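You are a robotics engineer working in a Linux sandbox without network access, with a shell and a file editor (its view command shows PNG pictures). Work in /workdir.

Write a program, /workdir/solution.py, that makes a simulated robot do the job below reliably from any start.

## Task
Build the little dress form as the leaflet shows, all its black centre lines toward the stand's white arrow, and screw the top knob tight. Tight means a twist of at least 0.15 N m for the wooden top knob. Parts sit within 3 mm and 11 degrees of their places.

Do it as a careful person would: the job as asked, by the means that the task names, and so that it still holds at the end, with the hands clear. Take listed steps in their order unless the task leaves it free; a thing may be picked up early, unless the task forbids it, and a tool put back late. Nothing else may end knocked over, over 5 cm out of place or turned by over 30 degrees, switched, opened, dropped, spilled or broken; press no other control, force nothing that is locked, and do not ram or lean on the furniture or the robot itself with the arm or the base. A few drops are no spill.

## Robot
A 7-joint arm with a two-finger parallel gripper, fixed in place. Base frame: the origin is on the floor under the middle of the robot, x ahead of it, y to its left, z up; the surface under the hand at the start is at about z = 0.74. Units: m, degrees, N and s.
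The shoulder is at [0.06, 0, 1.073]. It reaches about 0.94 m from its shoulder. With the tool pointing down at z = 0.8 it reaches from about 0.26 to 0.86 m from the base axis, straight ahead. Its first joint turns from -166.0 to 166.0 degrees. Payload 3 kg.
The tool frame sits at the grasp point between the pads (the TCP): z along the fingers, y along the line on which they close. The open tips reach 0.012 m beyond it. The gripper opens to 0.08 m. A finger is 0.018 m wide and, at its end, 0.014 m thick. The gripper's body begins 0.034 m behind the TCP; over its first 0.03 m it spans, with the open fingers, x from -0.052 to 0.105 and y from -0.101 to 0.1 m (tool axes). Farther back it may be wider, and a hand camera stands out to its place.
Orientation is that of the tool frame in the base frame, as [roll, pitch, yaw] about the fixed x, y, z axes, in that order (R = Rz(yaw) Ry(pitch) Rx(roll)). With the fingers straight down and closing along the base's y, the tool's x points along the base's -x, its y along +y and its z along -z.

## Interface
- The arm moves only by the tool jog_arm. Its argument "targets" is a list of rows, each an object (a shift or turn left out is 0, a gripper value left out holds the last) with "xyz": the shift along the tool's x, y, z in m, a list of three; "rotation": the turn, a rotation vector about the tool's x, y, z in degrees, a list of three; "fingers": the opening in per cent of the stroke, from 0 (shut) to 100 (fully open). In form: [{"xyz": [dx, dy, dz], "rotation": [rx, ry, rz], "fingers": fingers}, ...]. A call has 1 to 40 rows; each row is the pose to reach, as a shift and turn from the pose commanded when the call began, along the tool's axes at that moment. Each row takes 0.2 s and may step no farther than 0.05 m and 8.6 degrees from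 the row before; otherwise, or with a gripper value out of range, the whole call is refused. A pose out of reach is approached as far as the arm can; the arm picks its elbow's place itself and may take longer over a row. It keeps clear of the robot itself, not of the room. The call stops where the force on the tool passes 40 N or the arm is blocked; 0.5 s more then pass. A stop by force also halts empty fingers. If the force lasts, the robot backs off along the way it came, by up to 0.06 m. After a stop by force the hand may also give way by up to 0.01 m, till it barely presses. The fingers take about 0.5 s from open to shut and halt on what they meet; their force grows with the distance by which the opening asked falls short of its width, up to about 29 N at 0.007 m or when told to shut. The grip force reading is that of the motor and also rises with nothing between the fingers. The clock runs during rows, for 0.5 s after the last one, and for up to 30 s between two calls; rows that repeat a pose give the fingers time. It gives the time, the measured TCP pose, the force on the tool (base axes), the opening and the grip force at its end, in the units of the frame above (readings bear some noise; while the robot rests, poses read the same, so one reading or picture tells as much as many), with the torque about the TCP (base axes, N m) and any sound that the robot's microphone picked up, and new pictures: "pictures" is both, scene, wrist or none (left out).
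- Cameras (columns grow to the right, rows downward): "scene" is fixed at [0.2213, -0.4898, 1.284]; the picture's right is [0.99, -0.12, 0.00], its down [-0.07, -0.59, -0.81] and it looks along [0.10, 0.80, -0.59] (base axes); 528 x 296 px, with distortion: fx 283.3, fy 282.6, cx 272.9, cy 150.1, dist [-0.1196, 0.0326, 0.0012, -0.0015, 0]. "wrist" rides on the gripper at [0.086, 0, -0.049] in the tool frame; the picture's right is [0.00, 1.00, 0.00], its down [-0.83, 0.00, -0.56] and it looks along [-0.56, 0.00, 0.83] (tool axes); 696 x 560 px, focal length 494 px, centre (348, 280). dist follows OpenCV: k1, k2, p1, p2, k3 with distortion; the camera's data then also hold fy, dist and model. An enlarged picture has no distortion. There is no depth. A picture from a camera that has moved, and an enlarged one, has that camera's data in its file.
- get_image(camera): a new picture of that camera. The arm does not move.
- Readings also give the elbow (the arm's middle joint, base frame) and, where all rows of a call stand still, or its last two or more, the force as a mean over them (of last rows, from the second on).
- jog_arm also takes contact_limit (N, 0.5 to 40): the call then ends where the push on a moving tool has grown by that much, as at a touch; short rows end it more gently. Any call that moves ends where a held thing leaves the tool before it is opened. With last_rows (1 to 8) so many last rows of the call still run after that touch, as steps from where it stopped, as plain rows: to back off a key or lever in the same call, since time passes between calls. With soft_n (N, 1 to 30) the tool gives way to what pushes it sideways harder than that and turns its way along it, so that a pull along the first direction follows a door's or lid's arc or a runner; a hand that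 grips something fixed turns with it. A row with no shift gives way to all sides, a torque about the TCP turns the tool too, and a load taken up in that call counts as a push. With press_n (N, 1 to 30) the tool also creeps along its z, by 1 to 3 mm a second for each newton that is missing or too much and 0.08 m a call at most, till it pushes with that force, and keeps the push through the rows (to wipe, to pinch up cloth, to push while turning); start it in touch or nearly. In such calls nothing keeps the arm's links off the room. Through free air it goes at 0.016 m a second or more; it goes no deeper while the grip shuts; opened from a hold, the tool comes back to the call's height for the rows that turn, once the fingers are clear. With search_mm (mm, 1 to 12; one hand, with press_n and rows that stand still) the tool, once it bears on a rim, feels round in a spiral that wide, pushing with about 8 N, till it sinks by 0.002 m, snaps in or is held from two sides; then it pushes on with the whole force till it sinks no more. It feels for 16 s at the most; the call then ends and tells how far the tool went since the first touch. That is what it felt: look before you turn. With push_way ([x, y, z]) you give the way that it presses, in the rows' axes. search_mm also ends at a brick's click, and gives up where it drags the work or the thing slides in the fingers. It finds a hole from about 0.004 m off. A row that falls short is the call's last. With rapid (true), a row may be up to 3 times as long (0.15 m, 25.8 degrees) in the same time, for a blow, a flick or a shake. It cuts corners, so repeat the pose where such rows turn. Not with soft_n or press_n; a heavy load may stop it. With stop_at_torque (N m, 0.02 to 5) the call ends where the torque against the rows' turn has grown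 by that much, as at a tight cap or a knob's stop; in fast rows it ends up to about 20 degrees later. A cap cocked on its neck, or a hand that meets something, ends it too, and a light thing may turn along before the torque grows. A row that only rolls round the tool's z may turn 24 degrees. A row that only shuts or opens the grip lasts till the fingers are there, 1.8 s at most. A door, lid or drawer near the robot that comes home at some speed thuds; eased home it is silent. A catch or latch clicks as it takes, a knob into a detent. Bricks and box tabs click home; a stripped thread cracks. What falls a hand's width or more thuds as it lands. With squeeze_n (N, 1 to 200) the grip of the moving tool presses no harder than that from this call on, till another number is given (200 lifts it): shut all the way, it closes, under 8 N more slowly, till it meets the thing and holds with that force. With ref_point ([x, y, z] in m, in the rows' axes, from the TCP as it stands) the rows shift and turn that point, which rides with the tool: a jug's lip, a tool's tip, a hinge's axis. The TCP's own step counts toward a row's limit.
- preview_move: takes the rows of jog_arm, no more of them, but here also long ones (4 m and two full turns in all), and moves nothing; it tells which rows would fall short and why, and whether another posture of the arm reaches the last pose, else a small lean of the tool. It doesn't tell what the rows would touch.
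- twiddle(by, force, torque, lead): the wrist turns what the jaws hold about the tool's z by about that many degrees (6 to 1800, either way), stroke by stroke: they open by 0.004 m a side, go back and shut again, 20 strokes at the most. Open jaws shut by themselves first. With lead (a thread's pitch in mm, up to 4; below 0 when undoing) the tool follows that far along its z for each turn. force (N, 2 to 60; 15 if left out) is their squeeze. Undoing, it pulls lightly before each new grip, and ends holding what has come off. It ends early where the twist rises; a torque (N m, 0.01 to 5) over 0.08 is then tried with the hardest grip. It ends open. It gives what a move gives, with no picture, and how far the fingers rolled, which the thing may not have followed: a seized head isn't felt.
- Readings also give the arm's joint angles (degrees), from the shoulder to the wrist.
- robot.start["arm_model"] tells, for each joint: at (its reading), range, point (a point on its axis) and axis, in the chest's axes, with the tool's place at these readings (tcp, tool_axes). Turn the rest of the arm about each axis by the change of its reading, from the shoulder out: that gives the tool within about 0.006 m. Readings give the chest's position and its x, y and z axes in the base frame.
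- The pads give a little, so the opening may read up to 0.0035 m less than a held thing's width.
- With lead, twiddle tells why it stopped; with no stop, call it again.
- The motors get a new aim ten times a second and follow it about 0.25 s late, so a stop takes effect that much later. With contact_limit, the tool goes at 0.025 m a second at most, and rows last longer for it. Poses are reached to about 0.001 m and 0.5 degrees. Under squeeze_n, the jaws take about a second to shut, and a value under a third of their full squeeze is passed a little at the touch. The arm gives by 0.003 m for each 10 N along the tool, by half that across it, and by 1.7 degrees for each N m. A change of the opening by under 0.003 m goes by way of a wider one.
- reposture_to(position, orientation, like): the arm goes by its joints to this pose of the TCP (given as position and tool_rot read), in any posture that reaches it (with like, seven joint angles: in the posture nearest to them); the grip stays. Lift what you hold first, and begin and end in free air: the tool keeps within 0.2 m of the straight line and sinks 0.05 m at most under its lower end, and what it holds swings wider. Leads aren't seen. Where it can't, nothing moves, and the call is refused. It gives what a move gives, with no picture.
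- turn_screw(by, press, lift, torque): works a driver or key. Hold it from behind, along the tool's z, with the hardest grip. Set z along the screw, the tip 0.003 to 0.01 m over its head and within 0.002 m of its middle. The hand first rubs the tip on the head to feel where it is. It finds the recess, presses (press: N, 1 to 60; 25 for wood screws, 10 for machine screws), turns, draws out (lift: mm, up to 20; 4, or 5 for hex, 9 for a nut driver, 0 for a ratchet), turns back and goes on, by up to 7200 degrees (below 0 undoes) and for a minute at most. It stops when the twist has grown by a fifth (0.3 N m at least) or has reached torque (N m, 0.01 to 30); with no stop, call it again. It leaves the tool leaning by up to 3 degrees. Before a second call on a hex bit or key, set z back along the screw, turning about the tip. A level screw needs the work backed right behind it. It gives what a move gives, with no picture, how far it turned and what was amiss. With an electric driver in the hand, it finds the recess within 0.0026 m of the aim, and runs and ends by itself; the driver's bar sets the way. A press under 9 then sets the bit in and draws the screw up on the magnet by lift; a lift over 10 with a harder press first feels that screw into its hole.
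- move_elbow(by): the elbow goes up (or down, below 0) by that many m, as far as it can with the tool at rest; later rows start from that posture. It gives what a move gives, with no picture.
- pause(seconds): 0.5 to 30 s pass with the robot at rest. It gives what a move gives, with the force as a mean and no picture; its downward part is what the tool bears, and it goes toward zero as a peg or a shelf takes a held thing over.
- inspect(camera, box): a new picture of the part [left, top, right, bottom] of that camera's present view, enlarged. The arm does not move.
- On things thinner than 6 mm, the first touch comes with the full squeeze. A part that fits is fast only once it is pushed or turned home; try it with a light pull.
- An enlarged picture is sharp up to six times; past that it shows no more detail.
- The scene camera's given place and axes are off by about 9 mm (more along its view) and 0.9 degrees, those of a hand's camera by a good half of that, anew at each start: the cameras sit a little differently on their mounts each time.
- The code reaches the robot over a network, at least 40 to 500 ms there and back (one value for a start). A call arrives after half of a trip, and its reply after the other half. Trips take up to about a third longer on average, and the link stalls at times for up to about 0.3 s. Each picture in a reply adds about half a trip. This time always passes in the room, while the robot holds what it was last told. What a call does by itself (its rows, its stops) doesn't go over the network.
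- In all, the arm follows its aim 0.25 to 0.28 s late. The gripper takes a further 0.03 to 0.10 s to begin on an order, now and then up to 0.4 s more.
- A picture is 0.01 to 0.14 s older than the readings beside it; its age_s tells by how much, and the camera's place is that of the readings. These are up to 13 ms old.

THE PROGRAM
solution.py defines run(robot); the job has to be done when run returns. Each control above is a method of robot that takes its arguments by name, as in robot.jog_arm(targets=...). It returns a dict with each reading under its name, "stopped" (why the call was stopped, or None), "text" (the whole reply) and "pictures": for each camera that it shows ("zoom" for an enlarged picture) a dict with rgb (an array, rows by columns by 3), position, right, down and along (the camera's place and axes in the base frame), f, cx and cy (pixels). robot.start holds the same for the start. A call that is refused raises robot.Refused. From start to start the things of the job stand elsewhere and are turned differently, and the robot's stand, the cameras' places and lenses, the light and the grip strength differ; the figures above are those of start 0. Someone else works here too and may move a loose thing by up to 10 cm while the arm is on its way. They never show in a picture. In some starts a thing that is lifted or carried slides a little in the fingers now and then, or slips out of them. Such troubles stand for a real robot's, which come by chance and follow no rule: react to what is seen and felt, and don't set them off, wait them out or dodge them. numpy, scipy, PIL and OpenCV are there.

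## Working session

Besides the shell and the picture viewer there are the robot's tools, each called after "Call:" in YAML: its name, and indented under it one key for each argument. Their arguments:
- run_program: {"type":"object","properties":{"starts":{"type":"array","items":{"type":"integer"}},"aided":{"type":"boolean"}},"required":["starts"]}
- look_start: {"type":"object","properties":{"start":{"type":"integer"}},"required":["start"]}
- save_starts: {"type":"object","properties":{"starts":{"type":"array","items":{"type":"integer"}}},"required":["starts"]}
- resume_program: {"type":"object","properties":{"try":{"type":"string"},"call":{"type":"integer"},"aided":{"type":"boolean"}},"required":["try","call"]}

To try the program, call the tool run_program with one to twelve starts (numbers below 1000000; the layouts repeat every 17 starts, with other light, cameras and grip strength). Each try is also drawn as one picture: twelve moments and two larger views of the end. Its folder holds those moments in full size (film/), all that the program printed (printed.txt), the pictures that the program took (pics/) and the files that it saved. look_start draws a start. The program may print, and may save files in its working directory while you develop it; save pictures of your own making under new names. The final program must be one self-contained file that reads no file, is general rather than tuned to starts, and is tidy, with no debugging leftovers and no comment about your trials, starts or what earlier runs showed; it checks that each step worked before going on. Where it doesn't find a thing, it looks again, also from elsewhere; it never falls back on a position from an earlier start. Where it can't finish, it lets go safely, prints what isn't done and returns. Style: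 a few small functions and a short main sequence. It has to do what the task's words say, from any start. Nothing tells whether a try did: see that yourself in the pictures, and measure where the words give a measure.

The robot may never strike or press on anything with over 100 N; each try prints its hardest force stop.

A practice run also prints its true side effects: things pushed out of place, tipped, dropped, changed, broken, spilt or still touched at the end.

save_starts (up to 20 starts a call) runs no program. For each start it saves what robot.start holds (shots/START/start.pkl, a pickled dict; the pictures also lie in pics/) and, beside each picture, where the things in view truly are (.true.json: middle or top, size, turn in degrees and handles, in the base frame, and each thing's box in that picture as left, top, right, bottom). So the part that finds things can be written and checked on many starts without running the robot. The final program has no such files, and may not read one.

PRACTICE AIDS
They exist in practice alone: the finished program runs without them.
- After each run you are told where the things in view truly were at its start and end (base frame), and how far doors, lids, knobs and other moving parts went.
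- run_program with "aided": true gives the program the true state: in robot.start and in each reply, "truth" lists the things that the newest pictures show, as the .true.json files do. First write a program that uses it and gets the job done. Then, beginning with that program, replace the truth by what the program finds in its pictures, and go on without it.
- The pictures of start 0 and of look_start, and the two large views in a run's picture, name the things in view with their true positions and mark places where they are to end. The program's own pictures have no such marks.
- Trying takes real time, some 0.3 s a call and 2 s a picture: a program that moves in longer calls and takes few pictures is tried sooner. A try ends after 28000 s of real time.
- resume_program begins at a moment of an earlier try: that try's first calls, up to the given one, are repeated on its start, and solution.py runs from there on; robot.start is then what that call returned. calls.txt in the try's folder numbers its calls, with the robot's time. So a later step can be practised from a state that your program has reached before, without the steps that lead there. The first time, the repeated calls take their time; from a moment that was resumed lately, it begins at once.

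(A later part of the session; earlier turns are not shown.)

```bash
cd /workdir; cat src/e_reach.py src/f_hand.py src/g_bench.py
```

```text
# ---------------------------------------------------------------- where the arm can go

UPPER_ARM, FOREARM, LONGEST_SPAN = 0.3266, 0.3928, 0.713
TRAVEL_Z, ROOM, FAR = 1.075, 5 * MM, 0.031
HAND_BOXES = MM * np.array([
    [[-22, -102, -100], [22, 102, -34]], [[-54, -33, -100], [0, 33, -44]], [[-38, -102, -128], [32, 102, -82]],
    [[70, -18, -90], [111, 18, -48]], [[0, -15, -110], [100, 15, -74]], [[0, -30, -160], [90, 30, -107]]])
HAND_CORNERS = np.array([corner for box in HAND_BOXES for corner in itertools.product(*box.T)])


def finger_boxes(gap):
    boxes = MM * np.array([[[-9, 0, -12], [9, 16, 12]], [[-11, 0, -34], [11, 27, -12]]]) + [0, gap / 2, 0]
    return np.vstack([boxes, np.sort(boxes * [1, -1, 1], axis=1)])


def hand_pose(position, heading, lean=0):
    """Fingers down and the camera looking along `heading`; a lean swings the fingertips that way too."""
    return frame(position, [0, 0, heading]) @ frame(turn=[0, 180 - lean, 0])


def heading_of(pose):
    return bearing(pose[:3, 1]) - 90


def polar(pose):
    """Distance and bearing from the arm's first joint."""
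    offset = pose[:2, 3] - ARM_ROOT[:2]
    return np.linalg.norm(offset), bearing(offset)


def around_robot(radius, angle, z):
    return np.array([*(ARM_ROOT + radius * toward(angle))[:2], z])


class Posture:
    """The arm, elbow up, with the tool at a pose. The wrist sits beside the tool's axis, where it is square to the forearm."""
    SWIVELS = np.radians(np.arange(-99, 100, 3))[:, None]

    def __init__(self, pose):
        along, outward = pose[:3, 2], toward(polar(pose)[1])
        knuckle, inward = pose[:3, 3] - 0.207 * along, unit(outward @ along * along - outward)
        across = np.cross(along, inward)
        backs = np.cos(self.SWIVELS) * inward + np.sin(self.SWIVELS) * across
        sides = np.cos(self.SWIVELS) * across - np.sin(self.SWIVELS) * inward
        wrists = knuckle + 0.088 * backs
        spans = np.linalg.norm(wrists - ARM_ROOT, axis=1, keepdims=True)
        outs, aheads = (wrists - ARM_ROOT) / spans, np.minimum((UPPER_ARM ** 2 - FOREARM ** 2 + spans ** 2) / (2 * spans), UPPER_ARM)
        elbows = ARM_ROOT + aheads * outs + np.sqrt((UPPER_ARM ** 2 - aheads ** 2).clip(0)) * unit(UP - outs[:, 2:] * outs)
        lines = unit(wrists - elbows)
        forearms = unit(lines - 0.215 * unit(UP - lines[:, 2:] * lines))
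        best = np.argmin(abs(np.sum(sides * forearms, 1)) + 0.02 * abs(self.SWIVELS[:, 0]))
        back, side, wrist, elbow, forearm, (self.span,) = (each[best] for each in (backs, sides, wrists, elbows, forearms, spans))
        self.last_joint = wrap(-bearing(back @ pose[:3, :3]), -225)
        self.possible = 0.25 < self.span < LONGEST_SPAN and forearm @ back < 0.4 and -200 < self.last_joint < 110
        sway = 0.025 * abs(forearm[2])
        self.capsules = [(knuckle + 0.09 * along, knuckle - 0.04 * along, 0.047), (knuckle, wrist, 0.057 + sway),
                         (wrist, elbow, 0.06 + sway), (wrist + 0.075 * side, wrist + 0.07 * side - 0.18 * forearm, 0.056 + sway)]


def within_reach(pose):
    """The pose, drawn toward the robot as far as the arm's length calls for."""
    while Posture(pose).span > LONGEST_SPAN - 4 * MM and polar(pose)[0] > 0.4:
        pose = frame(-5 * MM * toward(polar(pose)[1])) @ pose
    return pose


def box_distance(boxes, points):
    """The least distance between the boxes and the points, as far as it is under FAR."""
    low, high = boxes[:, 0].min(0) - FAR, boxes[:, 1].max(0) + FAR
    for axis in range(3):
        points = points[(points[:, axis] > low[axis]) & (points[:, axis] < high[axis])]
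    outside = np.maximum(boxes[:, :1] - points, points - boxes[:, 1:]).clip(0)
    return np.sqrt(np.einsum('bpk,bpk->bp', outside, outside).min(initial=1))


def clearances(pose, gap, cloud):
    """How far each part of hand and arm stays from the points and the table; the fingers may come nearer by ROOM."""
    posture = Posture(pose)
    yield apply(pose, HAND_CORNERS)[:, 2].min() - TABLE_Z if posture.possible else -1.0
    local = apply(inverse(pose), cloud)
    yield box_distance(HAND_BOXES, local)
    yield (box_distance(finger_boxes(gap), local) or -ROOM) + ROOM
    high = cloud[cloud[:, 2] > pose[2, 3]]
    for start, end, radius in posture.capsules:
        along, offsets = end - start, high - start
        offsets -= (offsets @ along / (along @ along)).clip(0, 1)[:, None] * along
        yield np.sqrt(np.einsum('pk,pk->p', offsets, offsets).min(initial=1)) - radius


def clearance(pose, gap, cloud):
    return min(clearances(pose, gap, cloud))


def between(start, goal, spin=0.0):
    """Poses one row apart, in a straight line to the goal; `spin` is the turn about the vertical."""
    turn, shift = turn_of(inverse(start) @ frame(turn=[0, 0, -spin]) @ goal), goal[:3, 3] - start[:3, 3]
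    count = int(max(np.linalg.norm(shift) / 0.033, (np.linalg.norm(turn) + abs(spin)) / 7.5)) + 1
    return [frame(start[:3, 3] + share * shift, [0, 0, share * spin]) @ frame(turn=turn_of(start)) @ frame(turn=share * turn)
            for share in np.arange(1, count + 1) / count]


def through(waypoints):
    return [pose for start, goal in zip(waypoints, waypoints[1:]) for pose in between(start, goal)]


def swing(start, goal, last_joint):
    """Poses in an arc around the robot, turning the way that the last joint allows."""
    (near, first), (far, last) = polar(start), polar(goal)
    rough = wrap(last - first) + last_joint - Posture(goal).last_joint
    poses = between(start, goal, rough + wrap(heading_of(goal) - heading_of(start) - rough))
    for share, pose in zip(np.arange(1, len(poses)) / len(poses), poses):
        pose[:2, 3] = around_robot(near + share * (far - near), first + share * wrap(last - first), 0)[:2]
    return [*map(within_reach, poses[:-1]), goal]


def at_height(pose, z):
    return raised(pose, z - pose[2, 3])


def way_up(pose, height=TRAVEL_Z):
    """Poses from this one to the travel height: straight up as far as the arm reaches, then inward too."""
    height = max(height, pose[2, 3])
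    straight = [p for z in np.linspace(pose[2, 3], height, 12) if Posture(p := at_height(pose, z)).span < LONGEST_SPAN - 2 * MM]
    return [*straight[-1:], within_reach(at_height(pose, height))]


# ---------------------------------------------------------------- moving the hand and taking pictures

def camera_pose(picture):
    axes = np.column_stack([picture['right'], picture['down'], picture['along']])
    return frame(picture['position'], Rotation.from_matrix(axes).as_rotvec(degrees=True))


class Hand:
    """The robot's tool, and its camera at the pose `mount` on it."""

    def __init__(self, robot):
        self.robot, self.reading = robot, robot.start
        self.mount, self.calibrated, self.holding, self.walls = None, False, False, np.zeros((0, 3))

    @property
    def pose(self):
        turn = Rotation.from_euler('xyz', self.reading['tool_rot'], degrees=True)
        return frame(self.reading['position'], turn.as_rotvec(degrees=True))

    @property
    def gap(self):
        return self.reading['finger_gap']

    @property
    def down(self):
        """Straight down, in the tool's axes."""
        return (-self.pose[2, :3]).tolist()

    def note(self, reading):
        self.reading = reading
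        if self.holding and self.gap < 4 * MM:
            self.holding = False
            raise Setback('it slipped out of the fingers')
        return reading['stopped']

    def call(self, control, **arguments):
        try:
            return self.note(getattr(self.robot, control)(**arguments))
        except self.robot.Refused as refusal:
            raise Setback(f'a move was refused: {refusal}') from None

    def follow(self, poses, **options):
        """Goes through the poses; tells why it stopped, if it did."""
        for first in range(0, len(poses), 20):
            steps = [inverse(self.pose) @ pose for pose in poses[first:first + 20]]
            rows = [{'xyz': step[:3, 3].tolist(), 'rotation': turn_of(step).tolist()} for step in steps]
            if stopped := self.call('jog_arm', targets=rows, **options):
                return stopped
        return None

    def glide(self, poses):
        """Goes through poses in free air."""
        stopped = self.follow(poses)
        if np.linalg.norm(self.pose[:3, 3] - poses[-1][:3, 3]) > 8 * MM:
            raise Setback(f'the hand did not get through: {stopped}')

    def move(self, *waypoints):
        self.glide(through([self.pose, *waypoints]))

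    def settle(self, goal):
        """Moves, and corrects what the move left over sideways."""
        self.move(goal)
        for _ in range(5):
            if distance(self.pose, goal) > 0.5 * MM:
                self.move(frame(goal[:3, 3] - self.pose[:3, 3]) @ self.pose)

    def lower(self, z, force=3):
        """Goes straight down to that height or till it feels that force; returns how much of the way is left."""
        self.follow(between(self.pose, at_height(self.pose, z)), contact_limit=force)
        return self.pose[2, 3] - z

    def rise(self, height=TRAVEL_Z):
        if self.pose[2, 3] < height - 5 * MM:
            self.move(*way_up(self.pose, height))

    def travel(self, goal):
        """Goes over everything to a pose; near a wall it does its turning over the middle of the table."""
        self.rise()
        joint = self.reading['joint angles'][6]
        poses = swing(self.pose, goal, joint)
        if min(clearance(pose, self.gap, self.walls) for pose in poses) < min(0.02, clearance(goal, self.gap, self.walls)):
            middle = around_robot(0.45, 50, max(self.pose[2, 3], goal[2, 3]))
            before, after = (hand_pose(middle, 50 - np.clip(angle, -190, 100)) for angle in (joint, Posture(goal).last_joint))
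            poses = swing(self.pose, before, joint) + swing(before, after, joint) + swing(after, goal, Posture(after).last_joint)
        for stretch in np.array_split(poses, len(poses) // 16 + 1):
            self.glide(stretch)
            self.straighten()

    def straighten(self):
        """Brings the elbow back over the line from shoulder to hand, if it has wandered aside."""
        _, shoulder, twist, elbow, _, wrist, _ = self.reading['joint angles']
        if abs(twist) > 18:
            like = [float(polar(self.pose)[1]), shoulder, 0, elbow, 0, wrist, float(Posture(self.pose).last_joint)]
            with suppress(self.robot.Refused):
                self.note(self.robot.reposture_to(position=self.reading['position'], orientation=self.reading['tool_rot'], like=like))

    def open(self, gap=0.08):
        self.holding = False
        self.call('jog_arm', targets=[{'fingers': float(min(100, gap / 0.0008))}] * 2)

    def grip(self, width):
        self.call('jog_arm', targets=[{'fingers': 0}])
        if not width - 5 * MM < self.gap < width + 3 * MM:
            found = self.gap
            self.open(max(width, found) + 0.016)
            raise Setback(f'the fingers closed to {found / MM:.0f} mm, not {width / MM:.0f}')
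        self.holding = True

    def look(self):
        """A view from the hand camera, once the arm has come to rest."""
        self.call('jog_arm', targets=[{}] * 3, pictures='wrist')
        picture = self.reading['pictures']['wrist']
        if self.mount is None:
            self.mount = inverse(self.pose) @ camera_pose(picture)
        view = View(tones(picture['rgb']), np.ones(picture['rgb'].shape[:2], np.uint8), self.pose @ self.mount,
                    picture['f'], np.array([picture['cx'], picture['cy']]) - 0.5)
        slack = np.array([[-1], [1]]) * (1.5 * MM if self.calibrated else 6 * MM)
        for box in finger_boxes(self.gap) + slack:
            corners = apply(self.pose, list(itertools.product(*box.T)))
            cv2.fillConvexPoly(view.seen, cv2.convexHull(view.pixels(corners).astype(np.int32)), 0)
        return view


# ---------------------------------------------------------------- the parts, and what is known of the bench

@dataclass
class Part:
    """The height of a part's seat on the stand, and how it is held (mm and degrees, in its own axes)."""
    seat: float
    width: float
    fingertips: float
    headings: tuple
    middle: float = 0.0


ANY, SQUARE, ACROSS = tuple(range(0, 360, 15)), (0, 90, 180, 270), (90, 270)
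ALONG_HOOK = (180, 165, 195, 0, 15, -15, 152, 208, 28, -28)
PARTS = {
    'brass ring': Part(50, 45, -3, ANY), 'hip': Part(56, 56, 18, ACROSS), 'waist': Part(92, 50, 14, ACROSS),
    'rib': Part(124, 55, 10, ACROSS), 'chest': Part(152, 58, 14, ACROSS), 'shoulder': Part(184, 53, 4, ACROSS),
    'neck': Part(214, 31, 5, SQUARE), 'steel ring': Part(234, 30, -3, SQUARE), 'knob': Part(240, 27, 9, ANY),
    **dict.fromkeys(ARMS, Part(209, 24, -28, ALONG_HOOK, middle=26))}
STEPS = tuple(PARTS)
PARTS.update({'stand': Part(0, 10, 208, SQUARE), 'arm rest': Part(0, 24, 142, (0, 180)), 'ring rest': Part(0, 0, 0, ANY, 6)})
RINGS, RESTS = ('brass ring', 'steel ring'), ('arm rest', 'ring rest')
ROUND = (*RINGS, 'knob')
HANGING = frame(turn=[0, 2.2, 0])
AS_DELIVERED = {
    'brass ring': ('ring rest', frame([-32 * MM, 0, 8 * MM])),
    'steel ring': ('ring rest', frame([37.5 * MM, 0, 8 * MM])),
    'first arm': ('arm rest', frame([17 * MM, 0, 160 * MM]) @ HANGING),
    'second arm': ('arm rest', frame([-17 * MM, 0, 160 * MM], [0, 0, 180]) @ HANGING)}
FACINGS = {**dict.fromkeys(PARTS, (0, 180)), **dict.fromkeys(ROUND + ARMS, (0,)),
           'neck': SQUARE, 'stand': range(0, 360, 20), 'arm rest': (0, 90)}
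SURE, LIKELY, FAINT = 0.5, 0.36, 0.3


def sag(name):
    return HANGING if name in ARMS else np.eye(4)


def play_of(name, sideways=20, upward=0):
    """How a thing may differ from where it is expected: mm along, and degrees about, its own axes."""
    return (0.2, 0.2, upward, 0.2, 0.2, 3) if name in ARMS else (sideways, sideways, upward, 0, 0, 20 * (name not in ROUND))


def overviews(angles):
    """Hand poses that look out over the table from near the robot."""
    return [hand_pose(around_robot(0.45, angle, 1.2), angle, -15) for angle in angles]


def back_views(angles):
    """Hand poses that look down on the far side of the table."""
    return [hand_pose(around_robot(0.66, angle, 1.2), angle + 180, -22) for angle in angles]


def close_views(stand, headings=None):
    """Hand poses that look down on the stand, from three sides unless headings are given."""
    headings = headings or polar(stand.pose)[1] + np.array([-95, 20, 140])
    return [within_reach(hand_pose(stand.place + 0.34 * UP + 0.025 * toward(heading), heading, -5)) for heading in headings]


class Bench:
    """Where the things are, which of them carries which, and what else is in the way."""

    def __init__(self, hand):
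        self.hand, self.table, self.fixtures = hand, None, None
        self.things = {name: Thing(shape, np.eye(4)) for name, shape in SHAPES.items()}
        self.carriers, self.found, self.homes = {}, set(), {}
        for name, (carrier, pose) in AS_DELIVERED.items():
            self.carriers[name], self.things[name].pose = carrier, pose

    def copy(self):
        twin = copy.copy(self)
        twin.things = {name: replace(thing) for name, thing in self.things.items()}
        twin.carriers, twin.found = dict(self.carriers), set(self.found)
        return twin

    def group(self, name):
        """The names of a thing and of what it carries."""
        return [name] + [rider for rider, carrier in self.carriers.items() if carrier == name]

    def whole(self, name):
        """A thing and what it carries, as one."""
        base, *riders = (self.things[member] for member in self.group(name))
        loads = [(rider.shape, inverse(base.pose) @ rider.pose) for rider in riders]
        return Thing(base.shape.carrying(loads) if loads else base.shape, base.pose)

    def put(self, name, pose):
        step = pose @ inverse(self.things[name].pose)
        for member in self.group(name):
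            self.things[member].pose = step @ self.things[member].pose

    def loosen(self, name):
        """Notes that a thing has left its place."""
        self.carriers.pop(name, None)
        self.found.discard(name)

    def is_found(self, name):
        return self.carriers.get(name, name) in self.found

    def is_fitted(self, name):
        return self.carriers.get(name) == 'stand'

    def others(self, *names):
        """The things that have been found, but for these."""
        return [thing for name, thing in self.things.items() if name not in names and self.is_found(name)]

    def standing(self):
        return [name for name in self.things if name not in self.carriers]

    def seats(self, name):
        """The poses in which a part may sit on the form."""
        if name in ARMS:
            return [self.things['shoulder'].pose @ frame(turn=[0, 0, 90 + 180 * ARMS.index(name)]) @ frame([43 * MM, 0, 25 * MM])]
        seat = raised(self.things['stand'].pose, PARTS[name].seat * MM)
        return [seat @ frame(turn=[0, 0, turn]) for turn in (range(0, 360, 30) if name in ROUND else [0])]

    def look_from(self, poses):
        views = []
        for pose in poses:
            if clearance(pose, self.hand.gap, self.hand.walls) > 0.02:
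                self.hand.travel(pose)
                views.append(self.hand.look())
        return views

    def confirm(self, name, views, play=None, pivot=None, enough=LIKELY, facings=(0,)):
        """Whether the views show the thing about where it was; if so, its pose is corrected."""
        thing = best_facing(self.whole(name), facings, views, FINE, play or play_of(name), self.others(*self.group(name)), pivot)
        if thing.agreement > enough:
            self.put(name, thing.pose)
        return thing.agreement > enough

    def confirm_on(self, name, carrier, place, views):
        """Whether the views show the part at that place on a carrier; if so, it is noted as carried."""
        part = self.things[name]
        part.pose, self.carriers[name] = place, carrier
        if self.confirm(carrier, views):
            place = part.pose
            if self.confirm(name, views, play_of(name, 0.15, 5) if carrier == 'stand' else None, None, FAINT, FACINGS[name]):
                miss = inverse(place) @ part.pose
                if abs(miss[2, 3]) < (6 if name == 'knob' else 4) * MM and np.linalg.norm(turn_of(miss)) < 11:
                    part.pose = at_height(part.pose, place[2, 3])
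                    self.found.add(carrier)
                    return True
        self.loosen(name)
        return False

    def calibrate(self, things, views, stages):
        """Finds how the camera sits on its mount, from things that the views show from several sides."""
        shift, _ = adjust(things, views, stages, camera_play=CAMERA_PLAY)
        self.hand.mount = self.hand.mount @ shift
        for view in views:
            view.camera = view.camera @ shift

    def seek_on_table(self, names, views):
        """Seeks things among whatever covers the cloth."""
        table = Table(views, self.others())
        blobs = table.blobs()
        options = [(name, best_facing(thing, FACINGS[name], views, ROUGH, play_of(name))) for name in names
                   for thing in candidates(self.whole(name).shape, name in ROUND, blobs, views, table.cloth)]
        for name, thing in sorted(options, key=lambda option: -option[1].agreement):
            taken = any(distance(thing.pose, other.pose) < 0.02 for other in self.others())
            if name not in self.found and thing.agreement > SURE and not taken:
                self.put(name, thing.pose)
                self.found.add(name)

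    def recognise(self, views):
        """Seeks what is missing, on the table, on the rests and on the form; tells whether all is found."""
        self.seek_on_table([name for name in self.standing() if name not in self.found], views)
        for name in STEPS:
            rest, place = AS_DELIVERED.get(name, (None, None))
            if name in RINGS and self.carriers.get(name) == rest and rest in self.found and not self.confirm(name, views):
                del self.carriers[name]
                self.seek_on_table([name], views)
            places = [(rest, self.things[rest].pose @ place)] if rest in self.found else []
            if self.table and all(map(self.is_fitted, STEPS[:STEPS.index(name)])):
                places.append(('stand', self.seats(name)[0] @ sag(name)))
            for carrier, place in places:
                if name not in self.carriers and name not in self.found:
                    self.confirm_on(name, carrier, place, views)
        return all(map(self.is_found, self.things))

    def first_calibration(self, views):
        """Adds close views of the stand, and calibrates the camera on it."""
        table = Table(views)
        stands = list(candidates(SHAPES['stand'], False, table.blobs(), views, table.cloth))
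        if not stands:
            raise Setback('the stand is not to be seen')
        stand = max(stands, key=lambda thing: thing.agreement)
        views += self.look_from(close_views(stand))
        self.calibrate([stand], views, WIDE + FINE)
        self.hand.calibrated = True

    def survey(self):
        """Looks over the whole table, and from further places while something is missing."""
        views = self.look_from(overviews((10, 50, 90)))
        if not self.hand.calibrated:
            self.hand.walls = Table(views).walls()
        views += self.look_from(back_views((85, 50, 15)))
        if not self.hand.calibrated:
            self.first_calibration(views)
        elif self.table:
            views += self.look_from(close_views(self.things['stand']))
        self.found -= {name for name in self.found if not self.confirm(name, views, enough=SURE)}
        further = [overviews((108, 70, 30, -15)), back_views((0, 32, 68, 105))]
        while not self.recognise(views) and further:
            views += self.look_from(further.pop(0))
        wholes = {name: self.whole(name) for name in self.found}
        self.calibrate(list(wholes.values()), views, FINE)
        for name, whole in wholes.items():
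            self.put(name, whole.pose)
        self.table = Table(views, self.others())
        self.hand.walls = self.table.walls()
        self.fixtures = np.vstack([self.hand.walls, self.table.clutter()])
```

```bash
cd /workdir; cat src/h_plan.py src/i_job.py src/z_run.py
```

```text
# ---------------------------------------------------------------- choosing grips and ways

LEANS = (0, -8, 8, -15, 15, -22, 22, -28, 28, -35, 35, -42, 42)
COMPROMISES = ((12 * MM, LEANS[:3]), (8 * MM, LEANS[:7]), (ROOM, LEANS[:9]))
SIDESTEPS = ((12, 0), (2, 0), (2, 55), (2, -55))
LIFT, HIGH_TRAVEL_Z = 0.045, 1.19
STUD_Z, LOWEST_OVER_POST = TABLE_Z + 249 * MM, TABLE_Z + 222 * MM
LIFTED = ('stand', 'arm rest', 'knob')


def opening(name):
    return (PARTS[name].width + 16) * MM


def holds(name, leans, fingertips, headings):
    return [hand_pose(MM * np.array([PARTS[name].middle, 0, fingertips + toward(abs(lean)) @ [12, 9, 0]]), heading, lean)
            for lean in leans for heading in headings]


def grips(name, leans=LEANS):
    """Poses of the tool in a thing's axes, the most upright first."""
    return holds(name, leans, PARTS[name].fingertips, PARTS[name].headings)


def shifting_holds(name):
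    """Grips for the things that are lifted, the arm rest's also leaning sideways; else closed fingers on top."""
    if name in LIFTED:
        return [grip @ frame(turn=[roll, 0, 0]) for roll in ((0, 6, -6) if name == 'arm rest' else [0]) for grip in grips(name)]
    return holds(name, LEANS[:5], 2 if name == 'ring rest' else SHAPES[name].high[2] / MM, ANY)


class Space:
    """The free space for the hand with a thing, among all other things but those named."""

    def __init__(self, bench, name, ignored=(), gap=None):
        self.name, self.load, self.gap = name, bench.whole(name).shape.cloud[::5], opening(name) if gap is None else gap
        self.cloud = np.vstack([bench.fixtures] + [thing.cloud for thing in bench.others(*bench.group(name), *ignored)])
        self.cloud = self.cloud[np.argsort(self.cloud[:, 2])]
        self.tree = cKDTree(self.cloud, balanced_tree=False)

    def room_around(self, points):
        return self.tree.query(points, distance_upper_bound=FAR)[0].min()

    def is_clear(self, poses, need, grip=None):
        """Whether the hand has that much room at these poses; with a grip, the thing too."""
        for pose in poses:
            cloud = self.cloud[np.searchsorted(self.cloud[:, 2], pose[2, 3] - 0.03 - 0.0012 * tilt(pose)):]
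            if any(room < need for room in clearances(pose, self.gap, cloud)):
                return False
            if grip is not None and self.room_around(apply(pose @ inverse(grip), self.load)) < need - 2 * MM:
                return False
        return True

    def way(self, pose, grip, need):
        """Waypoints from the hold on the thing at that pose up to the travel height; None if there is no room."""
        at, lifted = pose @ grip, raised(pose @ grip, LIFT)
        if self.is_clear([at, lifted], need):
            for step in SIDESTEPS if self.name in ARMS else [(0, 0)]:
                beside = frame(MM * pose[:3, :2] @ step) @ lifted
                onward = [beside, *way_up(beside, HIGH_TRAVEL_Z if self.name in ARMS else TRAVEL_Z)]
                if self.is_clear([beside, *through(onward)], need, grip if self.name in STEPS else None):
                    return [at, lifted, *onward]
        return None


@dataclass
class Fitting:
    """A grip, the room that it has, the number of its seat, and its ways up from there and from where the part lies."""
    grip: np.ndarray
    need: float
    seat: int
    way_in: list
    way_out: list = None


def seatings(bench, name, compromises=COMPROMISES):
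    """The grips with which a part can be brought to a seat, best first."""
    space = Space(bench, name, [] if name in ARMS else bench.group('stand'))
    for need, leans in compromises:
        for grip in grips(name, [0] if name == 'knob' else leans):
            for number, seat in sorted(enumerate(bench.seats(name)), key=lambda option: abs(Posture(option[1] @ grip).last_joint + 120)):
                short = 0 if name in ARMS else max(0, LOWEST_OVER_POST - (seat @ grip)[2, 3])
                if way := space.way(raised(seat, short), grip, need):
                    yield Fitting(grip, need, number, way)
                    break


def fittings(bench, name, options, least=ROOM):
    """Those of the seatings with which the part can also be picked up."""
    space = Space(bench, name, ['ring rest'] if name in RINGS else [])
    for option in options:
        if way := space.way(bench.things[name].pose, option.grip, max(least, option.need)):
            yield replace(option, way_out=way)


def other_places(bench, space):
    """Free places on the table for a thing, the nearest first."""
    name, pose = space.name, bench.things[space.name].pose
    for radius in (0.02, 0.04, 0.06, 0.08, 0.1, 0.13, 0.16, 0.2, 0.24, 0.28, 0.33, 0.39, 0.46):
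        for angle, turn in itertools.product(ANY[::1 if radius > 0.07 else 2], (0, 20, -20) if name == 'arm rest' else [0]):
            place = frame(radius * toward(polar(pose)[1] + 180 + angle)) @ pose @ frame(turn=[0, 0, turn])
            points = apply(place, space.load)
            if bench.table.holds(points) and space.room_around(points) > (0.02 if name == 'stand' else 0.012):
                yield place


@dataclass
class Shift:
    """A thing, the hold on it, the way up from there, how high it is lifted (0: dragged) and its new place."""
    name: str
    hold: np.ndarray
    way: list
    lift: float
    place: np.ndarray


def plan_shift(bench, name, suits, screen=lambda later: True):
    """The shift to the nearest place that passes the quick screening and suits; None if there is none."""
    start, space, later = bench.things[name].pose, Space(bench, name, gap=None if name in LIFTED else 0), bench.copy()
    options = ((hold, space.way(start, hold, need)) for need in (0.012, ROOM) for hold in shifting_holds(name))
    options = list(itertools.islice(((hold, way) for hold, way in options if way), 6))
    for place in other_places(bench, space) if options else []:
        later.put(name, place)
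        shifts = (Shift(name, hold, way, lift, place) for hold, way in options
                  for lift in ((0.012, 0.028, 0.055) if name in LIFTED else [0])
                  if space.is_clear(through([raised(place @ hold, lift), raised(start @ hold, lift)]), ROOM, hold)
                  and space.way(place, hold, ROOM))
        if screen(later) and (shift := next(shifts, None)) and suits(later):
            return shift
    return None


def plan_room(bench, name):
    """The shift of a part, or of its rest, after which it can be taken with room to spare; None if there is none."""
    options = list(seatings(bench, name, COMPROMISES[-1:]))
    if not options:
        return None
    return plan_shift(bench, bench.carriers.get(name, name), lambda later: any(fittings(later, name, options, 8 * MM)))


def has_elbow_room(bench, farthest):
    """Whether the stand is well within reach, and the hand can turn round above it."""
    stand = bench.things['stand']
    return 0.33 < polar(stand.pose)[0] < farthest and np.linalg.norm((bench.hand.walls - stand.place)[:, :2], axis=1).min() > 0.125


def leaves_room(bench, least, excused):
    """Whether the growing form leaves the hand room to fit all parts, but for a number that are excused."""
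    later, stages = bench.copy(), []
    for name in itertools.filterfalse(bench.is_fitted, STEPS):
        if bench.is_found(name):
            stages.append((distance(bench.things[name].pose, bench.things['stand'].pose), name, later.copy()))
        later.things[name].pose, later.carriers[name] = later.seats(name)[0], 'stand'
    stuck = (name for _, name, stage in sorted(stages)
             if not any(fittings(stage, name, seatings(stage, name, COMPROMISES[-1:]), least)) and not plan_room(stage, name))
    return len(list(itertools.islice(stuck, excused + 1))) <= excused


# ---------------------------------------------------------------- handling the things

PEG_LENGTH, SQUARE_POST_TOP = 0.02, 224


def come_down(hand, way):
    hand.travel(way[-1])
    hand.move(*way[-2:0:-1])


def reach_for(bench, name, hold, way, gap):
    """Brings the fingers onto or around a thing, after a close look whether it still lies as it did."""
    hand = bench.hand
    hand.open(max(gap, 0.06))
    come_down(hand, way)
    views = [hand.look()]
    if name in ARMS:
        bench.confirm('arm rest', views)
    if not bench.confirm(name, views, facings=FACINGS[name] if name in STEPS else (0,)):
        raise Setback(f'the {name} is no longer where it was')
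    goal = bench.things[name].pose @ hold
    if abs(wrap(heading_of(goal) - heading_of(hand.pose))) > 20:
        raise Setback(f'the {name} faces another way')
    goal = raised(goal, max(0, TABLE_Z + 14 * MM - goal[2, 3]))
    hand.open(gap)
    hand.settle(raised(goal, LIFT))
    if hand.lower(goal[2, 3] + 2 * MM, 4) > 3 * MM:
        raise Setback(f'the fingers met something on their way to the {name}')
    hand.move(goal)


def pick(bench, name, grip, way):
    """Takes hold of a thing, which the fingers centre; gives its pose in the tool's axes."""
    reach_for(bench, name, grip, way, opening(name))
    bench.hand.grip(PARTS[name].width * MM)
    bench.loosen(name)
    held = inverse(bench.hand.pose) @ bench.things[name].pose
    return frame([0, -apply(held, grip[:3, 3])[1], 0]) @ held


def let_go(hand, name):
    """Opens the fingers and lifts them clear."""
    hand.open(opening(name))
    hand.move(raised(hand.pose, LIFT))


def drag(bench, shift):
    """Draws a thing over the cloth under the closed fingers."""
    hand, goal = bench.hand, shift.place @ shift.hold
    reach_for(bench, shift.name, shift.hold, shift.way, 0)
    way = (goal[:3, 3] - hand.pose[:3, 3]) * [1, 1, 0]
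    shares = [0] * 3 + list(np.linspace(0, 1, int(np.linalg.norm(way) / 0.008) + 2))
    hand.follow([frame(share * way) @ hand.pose for share in shares], press_n=5, push_way=hand.down)
    hand.move(raised(hand.pose, LIFT))


def lift_over(bench, shift):
    """Lifts a thing a little and sets it down at another place."""
    hand = bench.hand
    pick(bench, shift.name, shift.hold, shift.way)
    start = hand.pose
    hand.move(raised(start, shift.lift), raised(shift.place @ shift.hold, shift.lift))
    hand.lower(start[2, 3] - 2 * MM, 4)
    let_go(hand, shift.name)


def carry_out(bench, shift):
    """Shifts a thing as planned, and looks where everything is then."""
    if shift is None:
        raise Setback('there is no room to take hold of it')
    bench.homes.setdefault(shift.name, bench.things[shift.name].pose)
    (lift_over if shift.lift else drag)(bench, shift)
    bench.put(shift.name, shift.place)
    bench.found.add(shift.name)
    bench.survey()


def place_stand(bench):
    """Moves the stand by its post, if it is too far off or in the way of a part."""
    for excused in range(0 if bench.is_fitted('shoulder') else 3):
        if has_elbow_room(bench, 0.765) and leaves_room(bench, ROOM, excused):
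            return
        if shift := plan_shift(bench, 'stand', lambda later: leaves_room(later, 8 * MM, excused),
                               lambda later: has_elbow_room(later, 0.73)):
            return carry_out(bench, shift)


def choose_fitting(bench, name, attempt):
    """How to take and fit a part, shifted first if need be; each further attempt gets another grip, if there is one."""
    for _ in range(3):
        if options := list(itertools.islice(fittings(bench, name, seatings(bench, name)), attempt + 1)):
            return options[-1]
        carry_out(bench, plan_room(bench, name))
    raise Setback('there is still no room to take hold of it')


def is_home(bench, name):
    pose, home = bench.things[name].pose, bench.homes.get(name, bench.things[name].pose)
    return distance(pose, home) < 0.035 and abs(wrap(2 * turn_of(inverse(home) @ pose)[2])) < 2 * 22


def bring_home(bench, name):
    """Returns a rest that had to be shifted far."""
    if not is_home(bench, name):
        carry_out(bench, plan_shift(bench, name, lambda later: is_home(later, name)))
        if not is_home(bench, name):
            raise Setback('it is not back in its place')


def aim(bench, name, held, seat):
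    """Sees whether the part has slid in the fingers and where the form stands; gives the tool's pose for the seat."""
    hand, part, stand = bench.hand, bench.things[name], bench.things['stand'].pose
    view = hand.look()
    part.pose = hand.pose @ held
    bench.confirm(name, [view], (0, 0, 10, 0, 0, 0), hand_pose(hand.pose[:3, 3], heading_of(hand.pose)))
    bench.found.add(name)
    stand_is_there = bench.confirm('stand', [view])
    bench.loosen(name)
    if not stand_is_there:
        raise Setback('the stand is no longer where it was')
    if distance(stand, bench.things['stand'].pose) < 1.5 * MM:
        bench.put('stand', stand)
    return bench.seats(name)[seat] @ inverse(part.pose) @ hand.pose


def thread(bench, name, fitting, held):
    """Lowers a part over the stud, by feel, as far as the hand can follow it."""
    hand = bench.hand
    hand.travel(fitting.way_in[-1])
    hand.move(at_height(fitting.way_in[0], STUD_Z + 0.018 + fitting.grip[2, 3]))
    goal = aim(bench, name, held, fitting.seat)
    hand.settle(raised(goal, STUD_Z + 5 * MM - TABLE_Z - PARTS[name].seat * MM))
    lowest = max(LOWEST_OVER_POST, goal[2, 3] + 3.5 * MM * (name in RINGS))
    if hand.lower(lowest) > 2 * MM:
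        hand.follow([hand.pose] * 3, press_n=4, search_mm=4, push_way=hand.down)
    if (hand.pose[2, 3] - goal[2, 3]) / MM > max(8, SQUARE_POST_TOP - PARTS[name].seat):
        raise Setback('it does not go onto the post')


def screw_tight(hand):
    hand.holding = False
    for _ in range(6):
        stopped = hand.call('twiddle', by=1800, lead=1.0, torque=0.25)
        if stopped and 'torque asked for' in stopped:
            return
        if hand.gap < 4 * MM:
            break
    raise Setback('it does not come tight')


def peg_in(hand, goal, hole):
    """Feels a peg into its hole, and rocks it there till it is home."""
    held, pivot = inverse(goal) @ hole, raised(hole, -4 * MM)
    hand.settle(raised(goal, PEG_LENGTH + 4 * MM))
    if hand.lower(goal[2, 3] - MM) > PEG_LENGTH - 4 * MM:
        hand.follow([hand.pose] * 3, press_n=4, search_mm=4, push_way=hand.down)
    for rocking in (-4, -4, 12, None):
        left = (hand.pose @ held)[2, 3] - hole[2, 3]
        if left > PEG_LENGTH - 4 * MM or (rocking is None and left > PEG_LENGTH / 2):
            raise Setback('its peg does not go into the hole')
        if left < 2 * MM or rocking is None:
            return
        hand.follow([pivot @ frame(turn=[0, angle, 0]) @ inverse(pivot) @ hand.pose for angle in np.linspace(0, rocking, 20)],
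                    press_n=4, push_way=hand.down)


def hang(bench, name, fitting, held):
    come_down(bench.hand, fitting.way_in)
    goal = aim(bench, name, held, fitting.seat)
    peg_in(bench.hand, goal, bench.seats(name)[fitting.seat])


def check_seat(bench, name, seat):
    """Looks whether the part sits in its place, from another side too if it does not seem to."""
    stand, views = bench.things['stand'], []
    for headings in [None] if name in ARMS else ([heading_of(bench.hand.pose)], None):
        views += bench.look_from(close_views(stand, headings))
        if bench.confirm_on(name, 'stand', bench.seats(name)[seat] @ sag(name), views):
            return
    raise Setback('it does not sit in its place')


def put_back(bench, name, way, held):
    """Returns the part in the fingers to where it was taken from."""
    hand = bench.hand
    hand.move(raised(hand.pose, LIFT))
    hand.rise(way[-1][2, 3])
    come_down(hand, way)
    if name in ARMS:
        peg_in(hand, way[0], way[0] @ held)
    else:
        hand.lower(way[0][2, 3])
    let_go(hand, name)


def install(bench, name, attempt):
    """Takes a part to its place on the form."""
    place_stand(bench)
    fitting = choose_fitting(bench, name, attempt)
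    held = pick(bench, name, fitting.grip, fitting.way_out)
    fitting.way_out[0] = bench.hand.pose
    try:
        bench.hand.move(raised(bench.hand.pose, LIFT), *fitting.way_out[2:])
        (hang if name in ARMS else thread)(bench, name, fitting, held)
    except Setback:
        if bench.hand.holding:
            put_back(bench, name, fitting.way_out, held)
        raise
    if name == 'knob':
        screw_tight(bench.hand)
    let_go(bench.hand, name)
    check_seat(bench, name, fitting.seat)


def withdraw(hand):
    """Lets go and lifts the hand clear of everything."""
    try:
        hand.open(min(0.08, hand.gap + 0.016) if hand.holding else hand.gap + MM)
        hand.rise()
        hand.open()
    except Setback as setback:
        print(f'The hand could not be lifted: {setback}')


def complete(bench, name):
    """Fits a part or returns a rest, looking over the table anew after each setback; tells whether it is done."""
    for attempt in range(6):
        try:
            if attempt or bench.table is None:
                bench.survey()
            if not (bench.is_found(name) and bench.is_found('stand')):
                print(f'{name}: it, or the stand, is not to be seen')
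                return False
            if name in RESTS:
                bring_home(bench, name)
            elif not bench.is_fitted(name):
                install(bench, name, attempt)
            return True
        except Setback as setback:
            print(f'{name}: {setback}')
            withdraw(bench.hand)
    return False


def run(robot):
    bench = Bench(Hand(robot))
    done = list(itertools.takewhile(lambda name: complete(bench, name), STEPS))
    for rest in RESTS:
        if not is_home(bench, rest) and not complete(bench, rest):
            print(f'Not done: the {rest} is not back in its place.')
    withdraw(bench.hand)
    print('The dress form is built.' if len(done) == len(STEPS) else f'Not done: {", ".join(STEPS[len(done):])}.')
```

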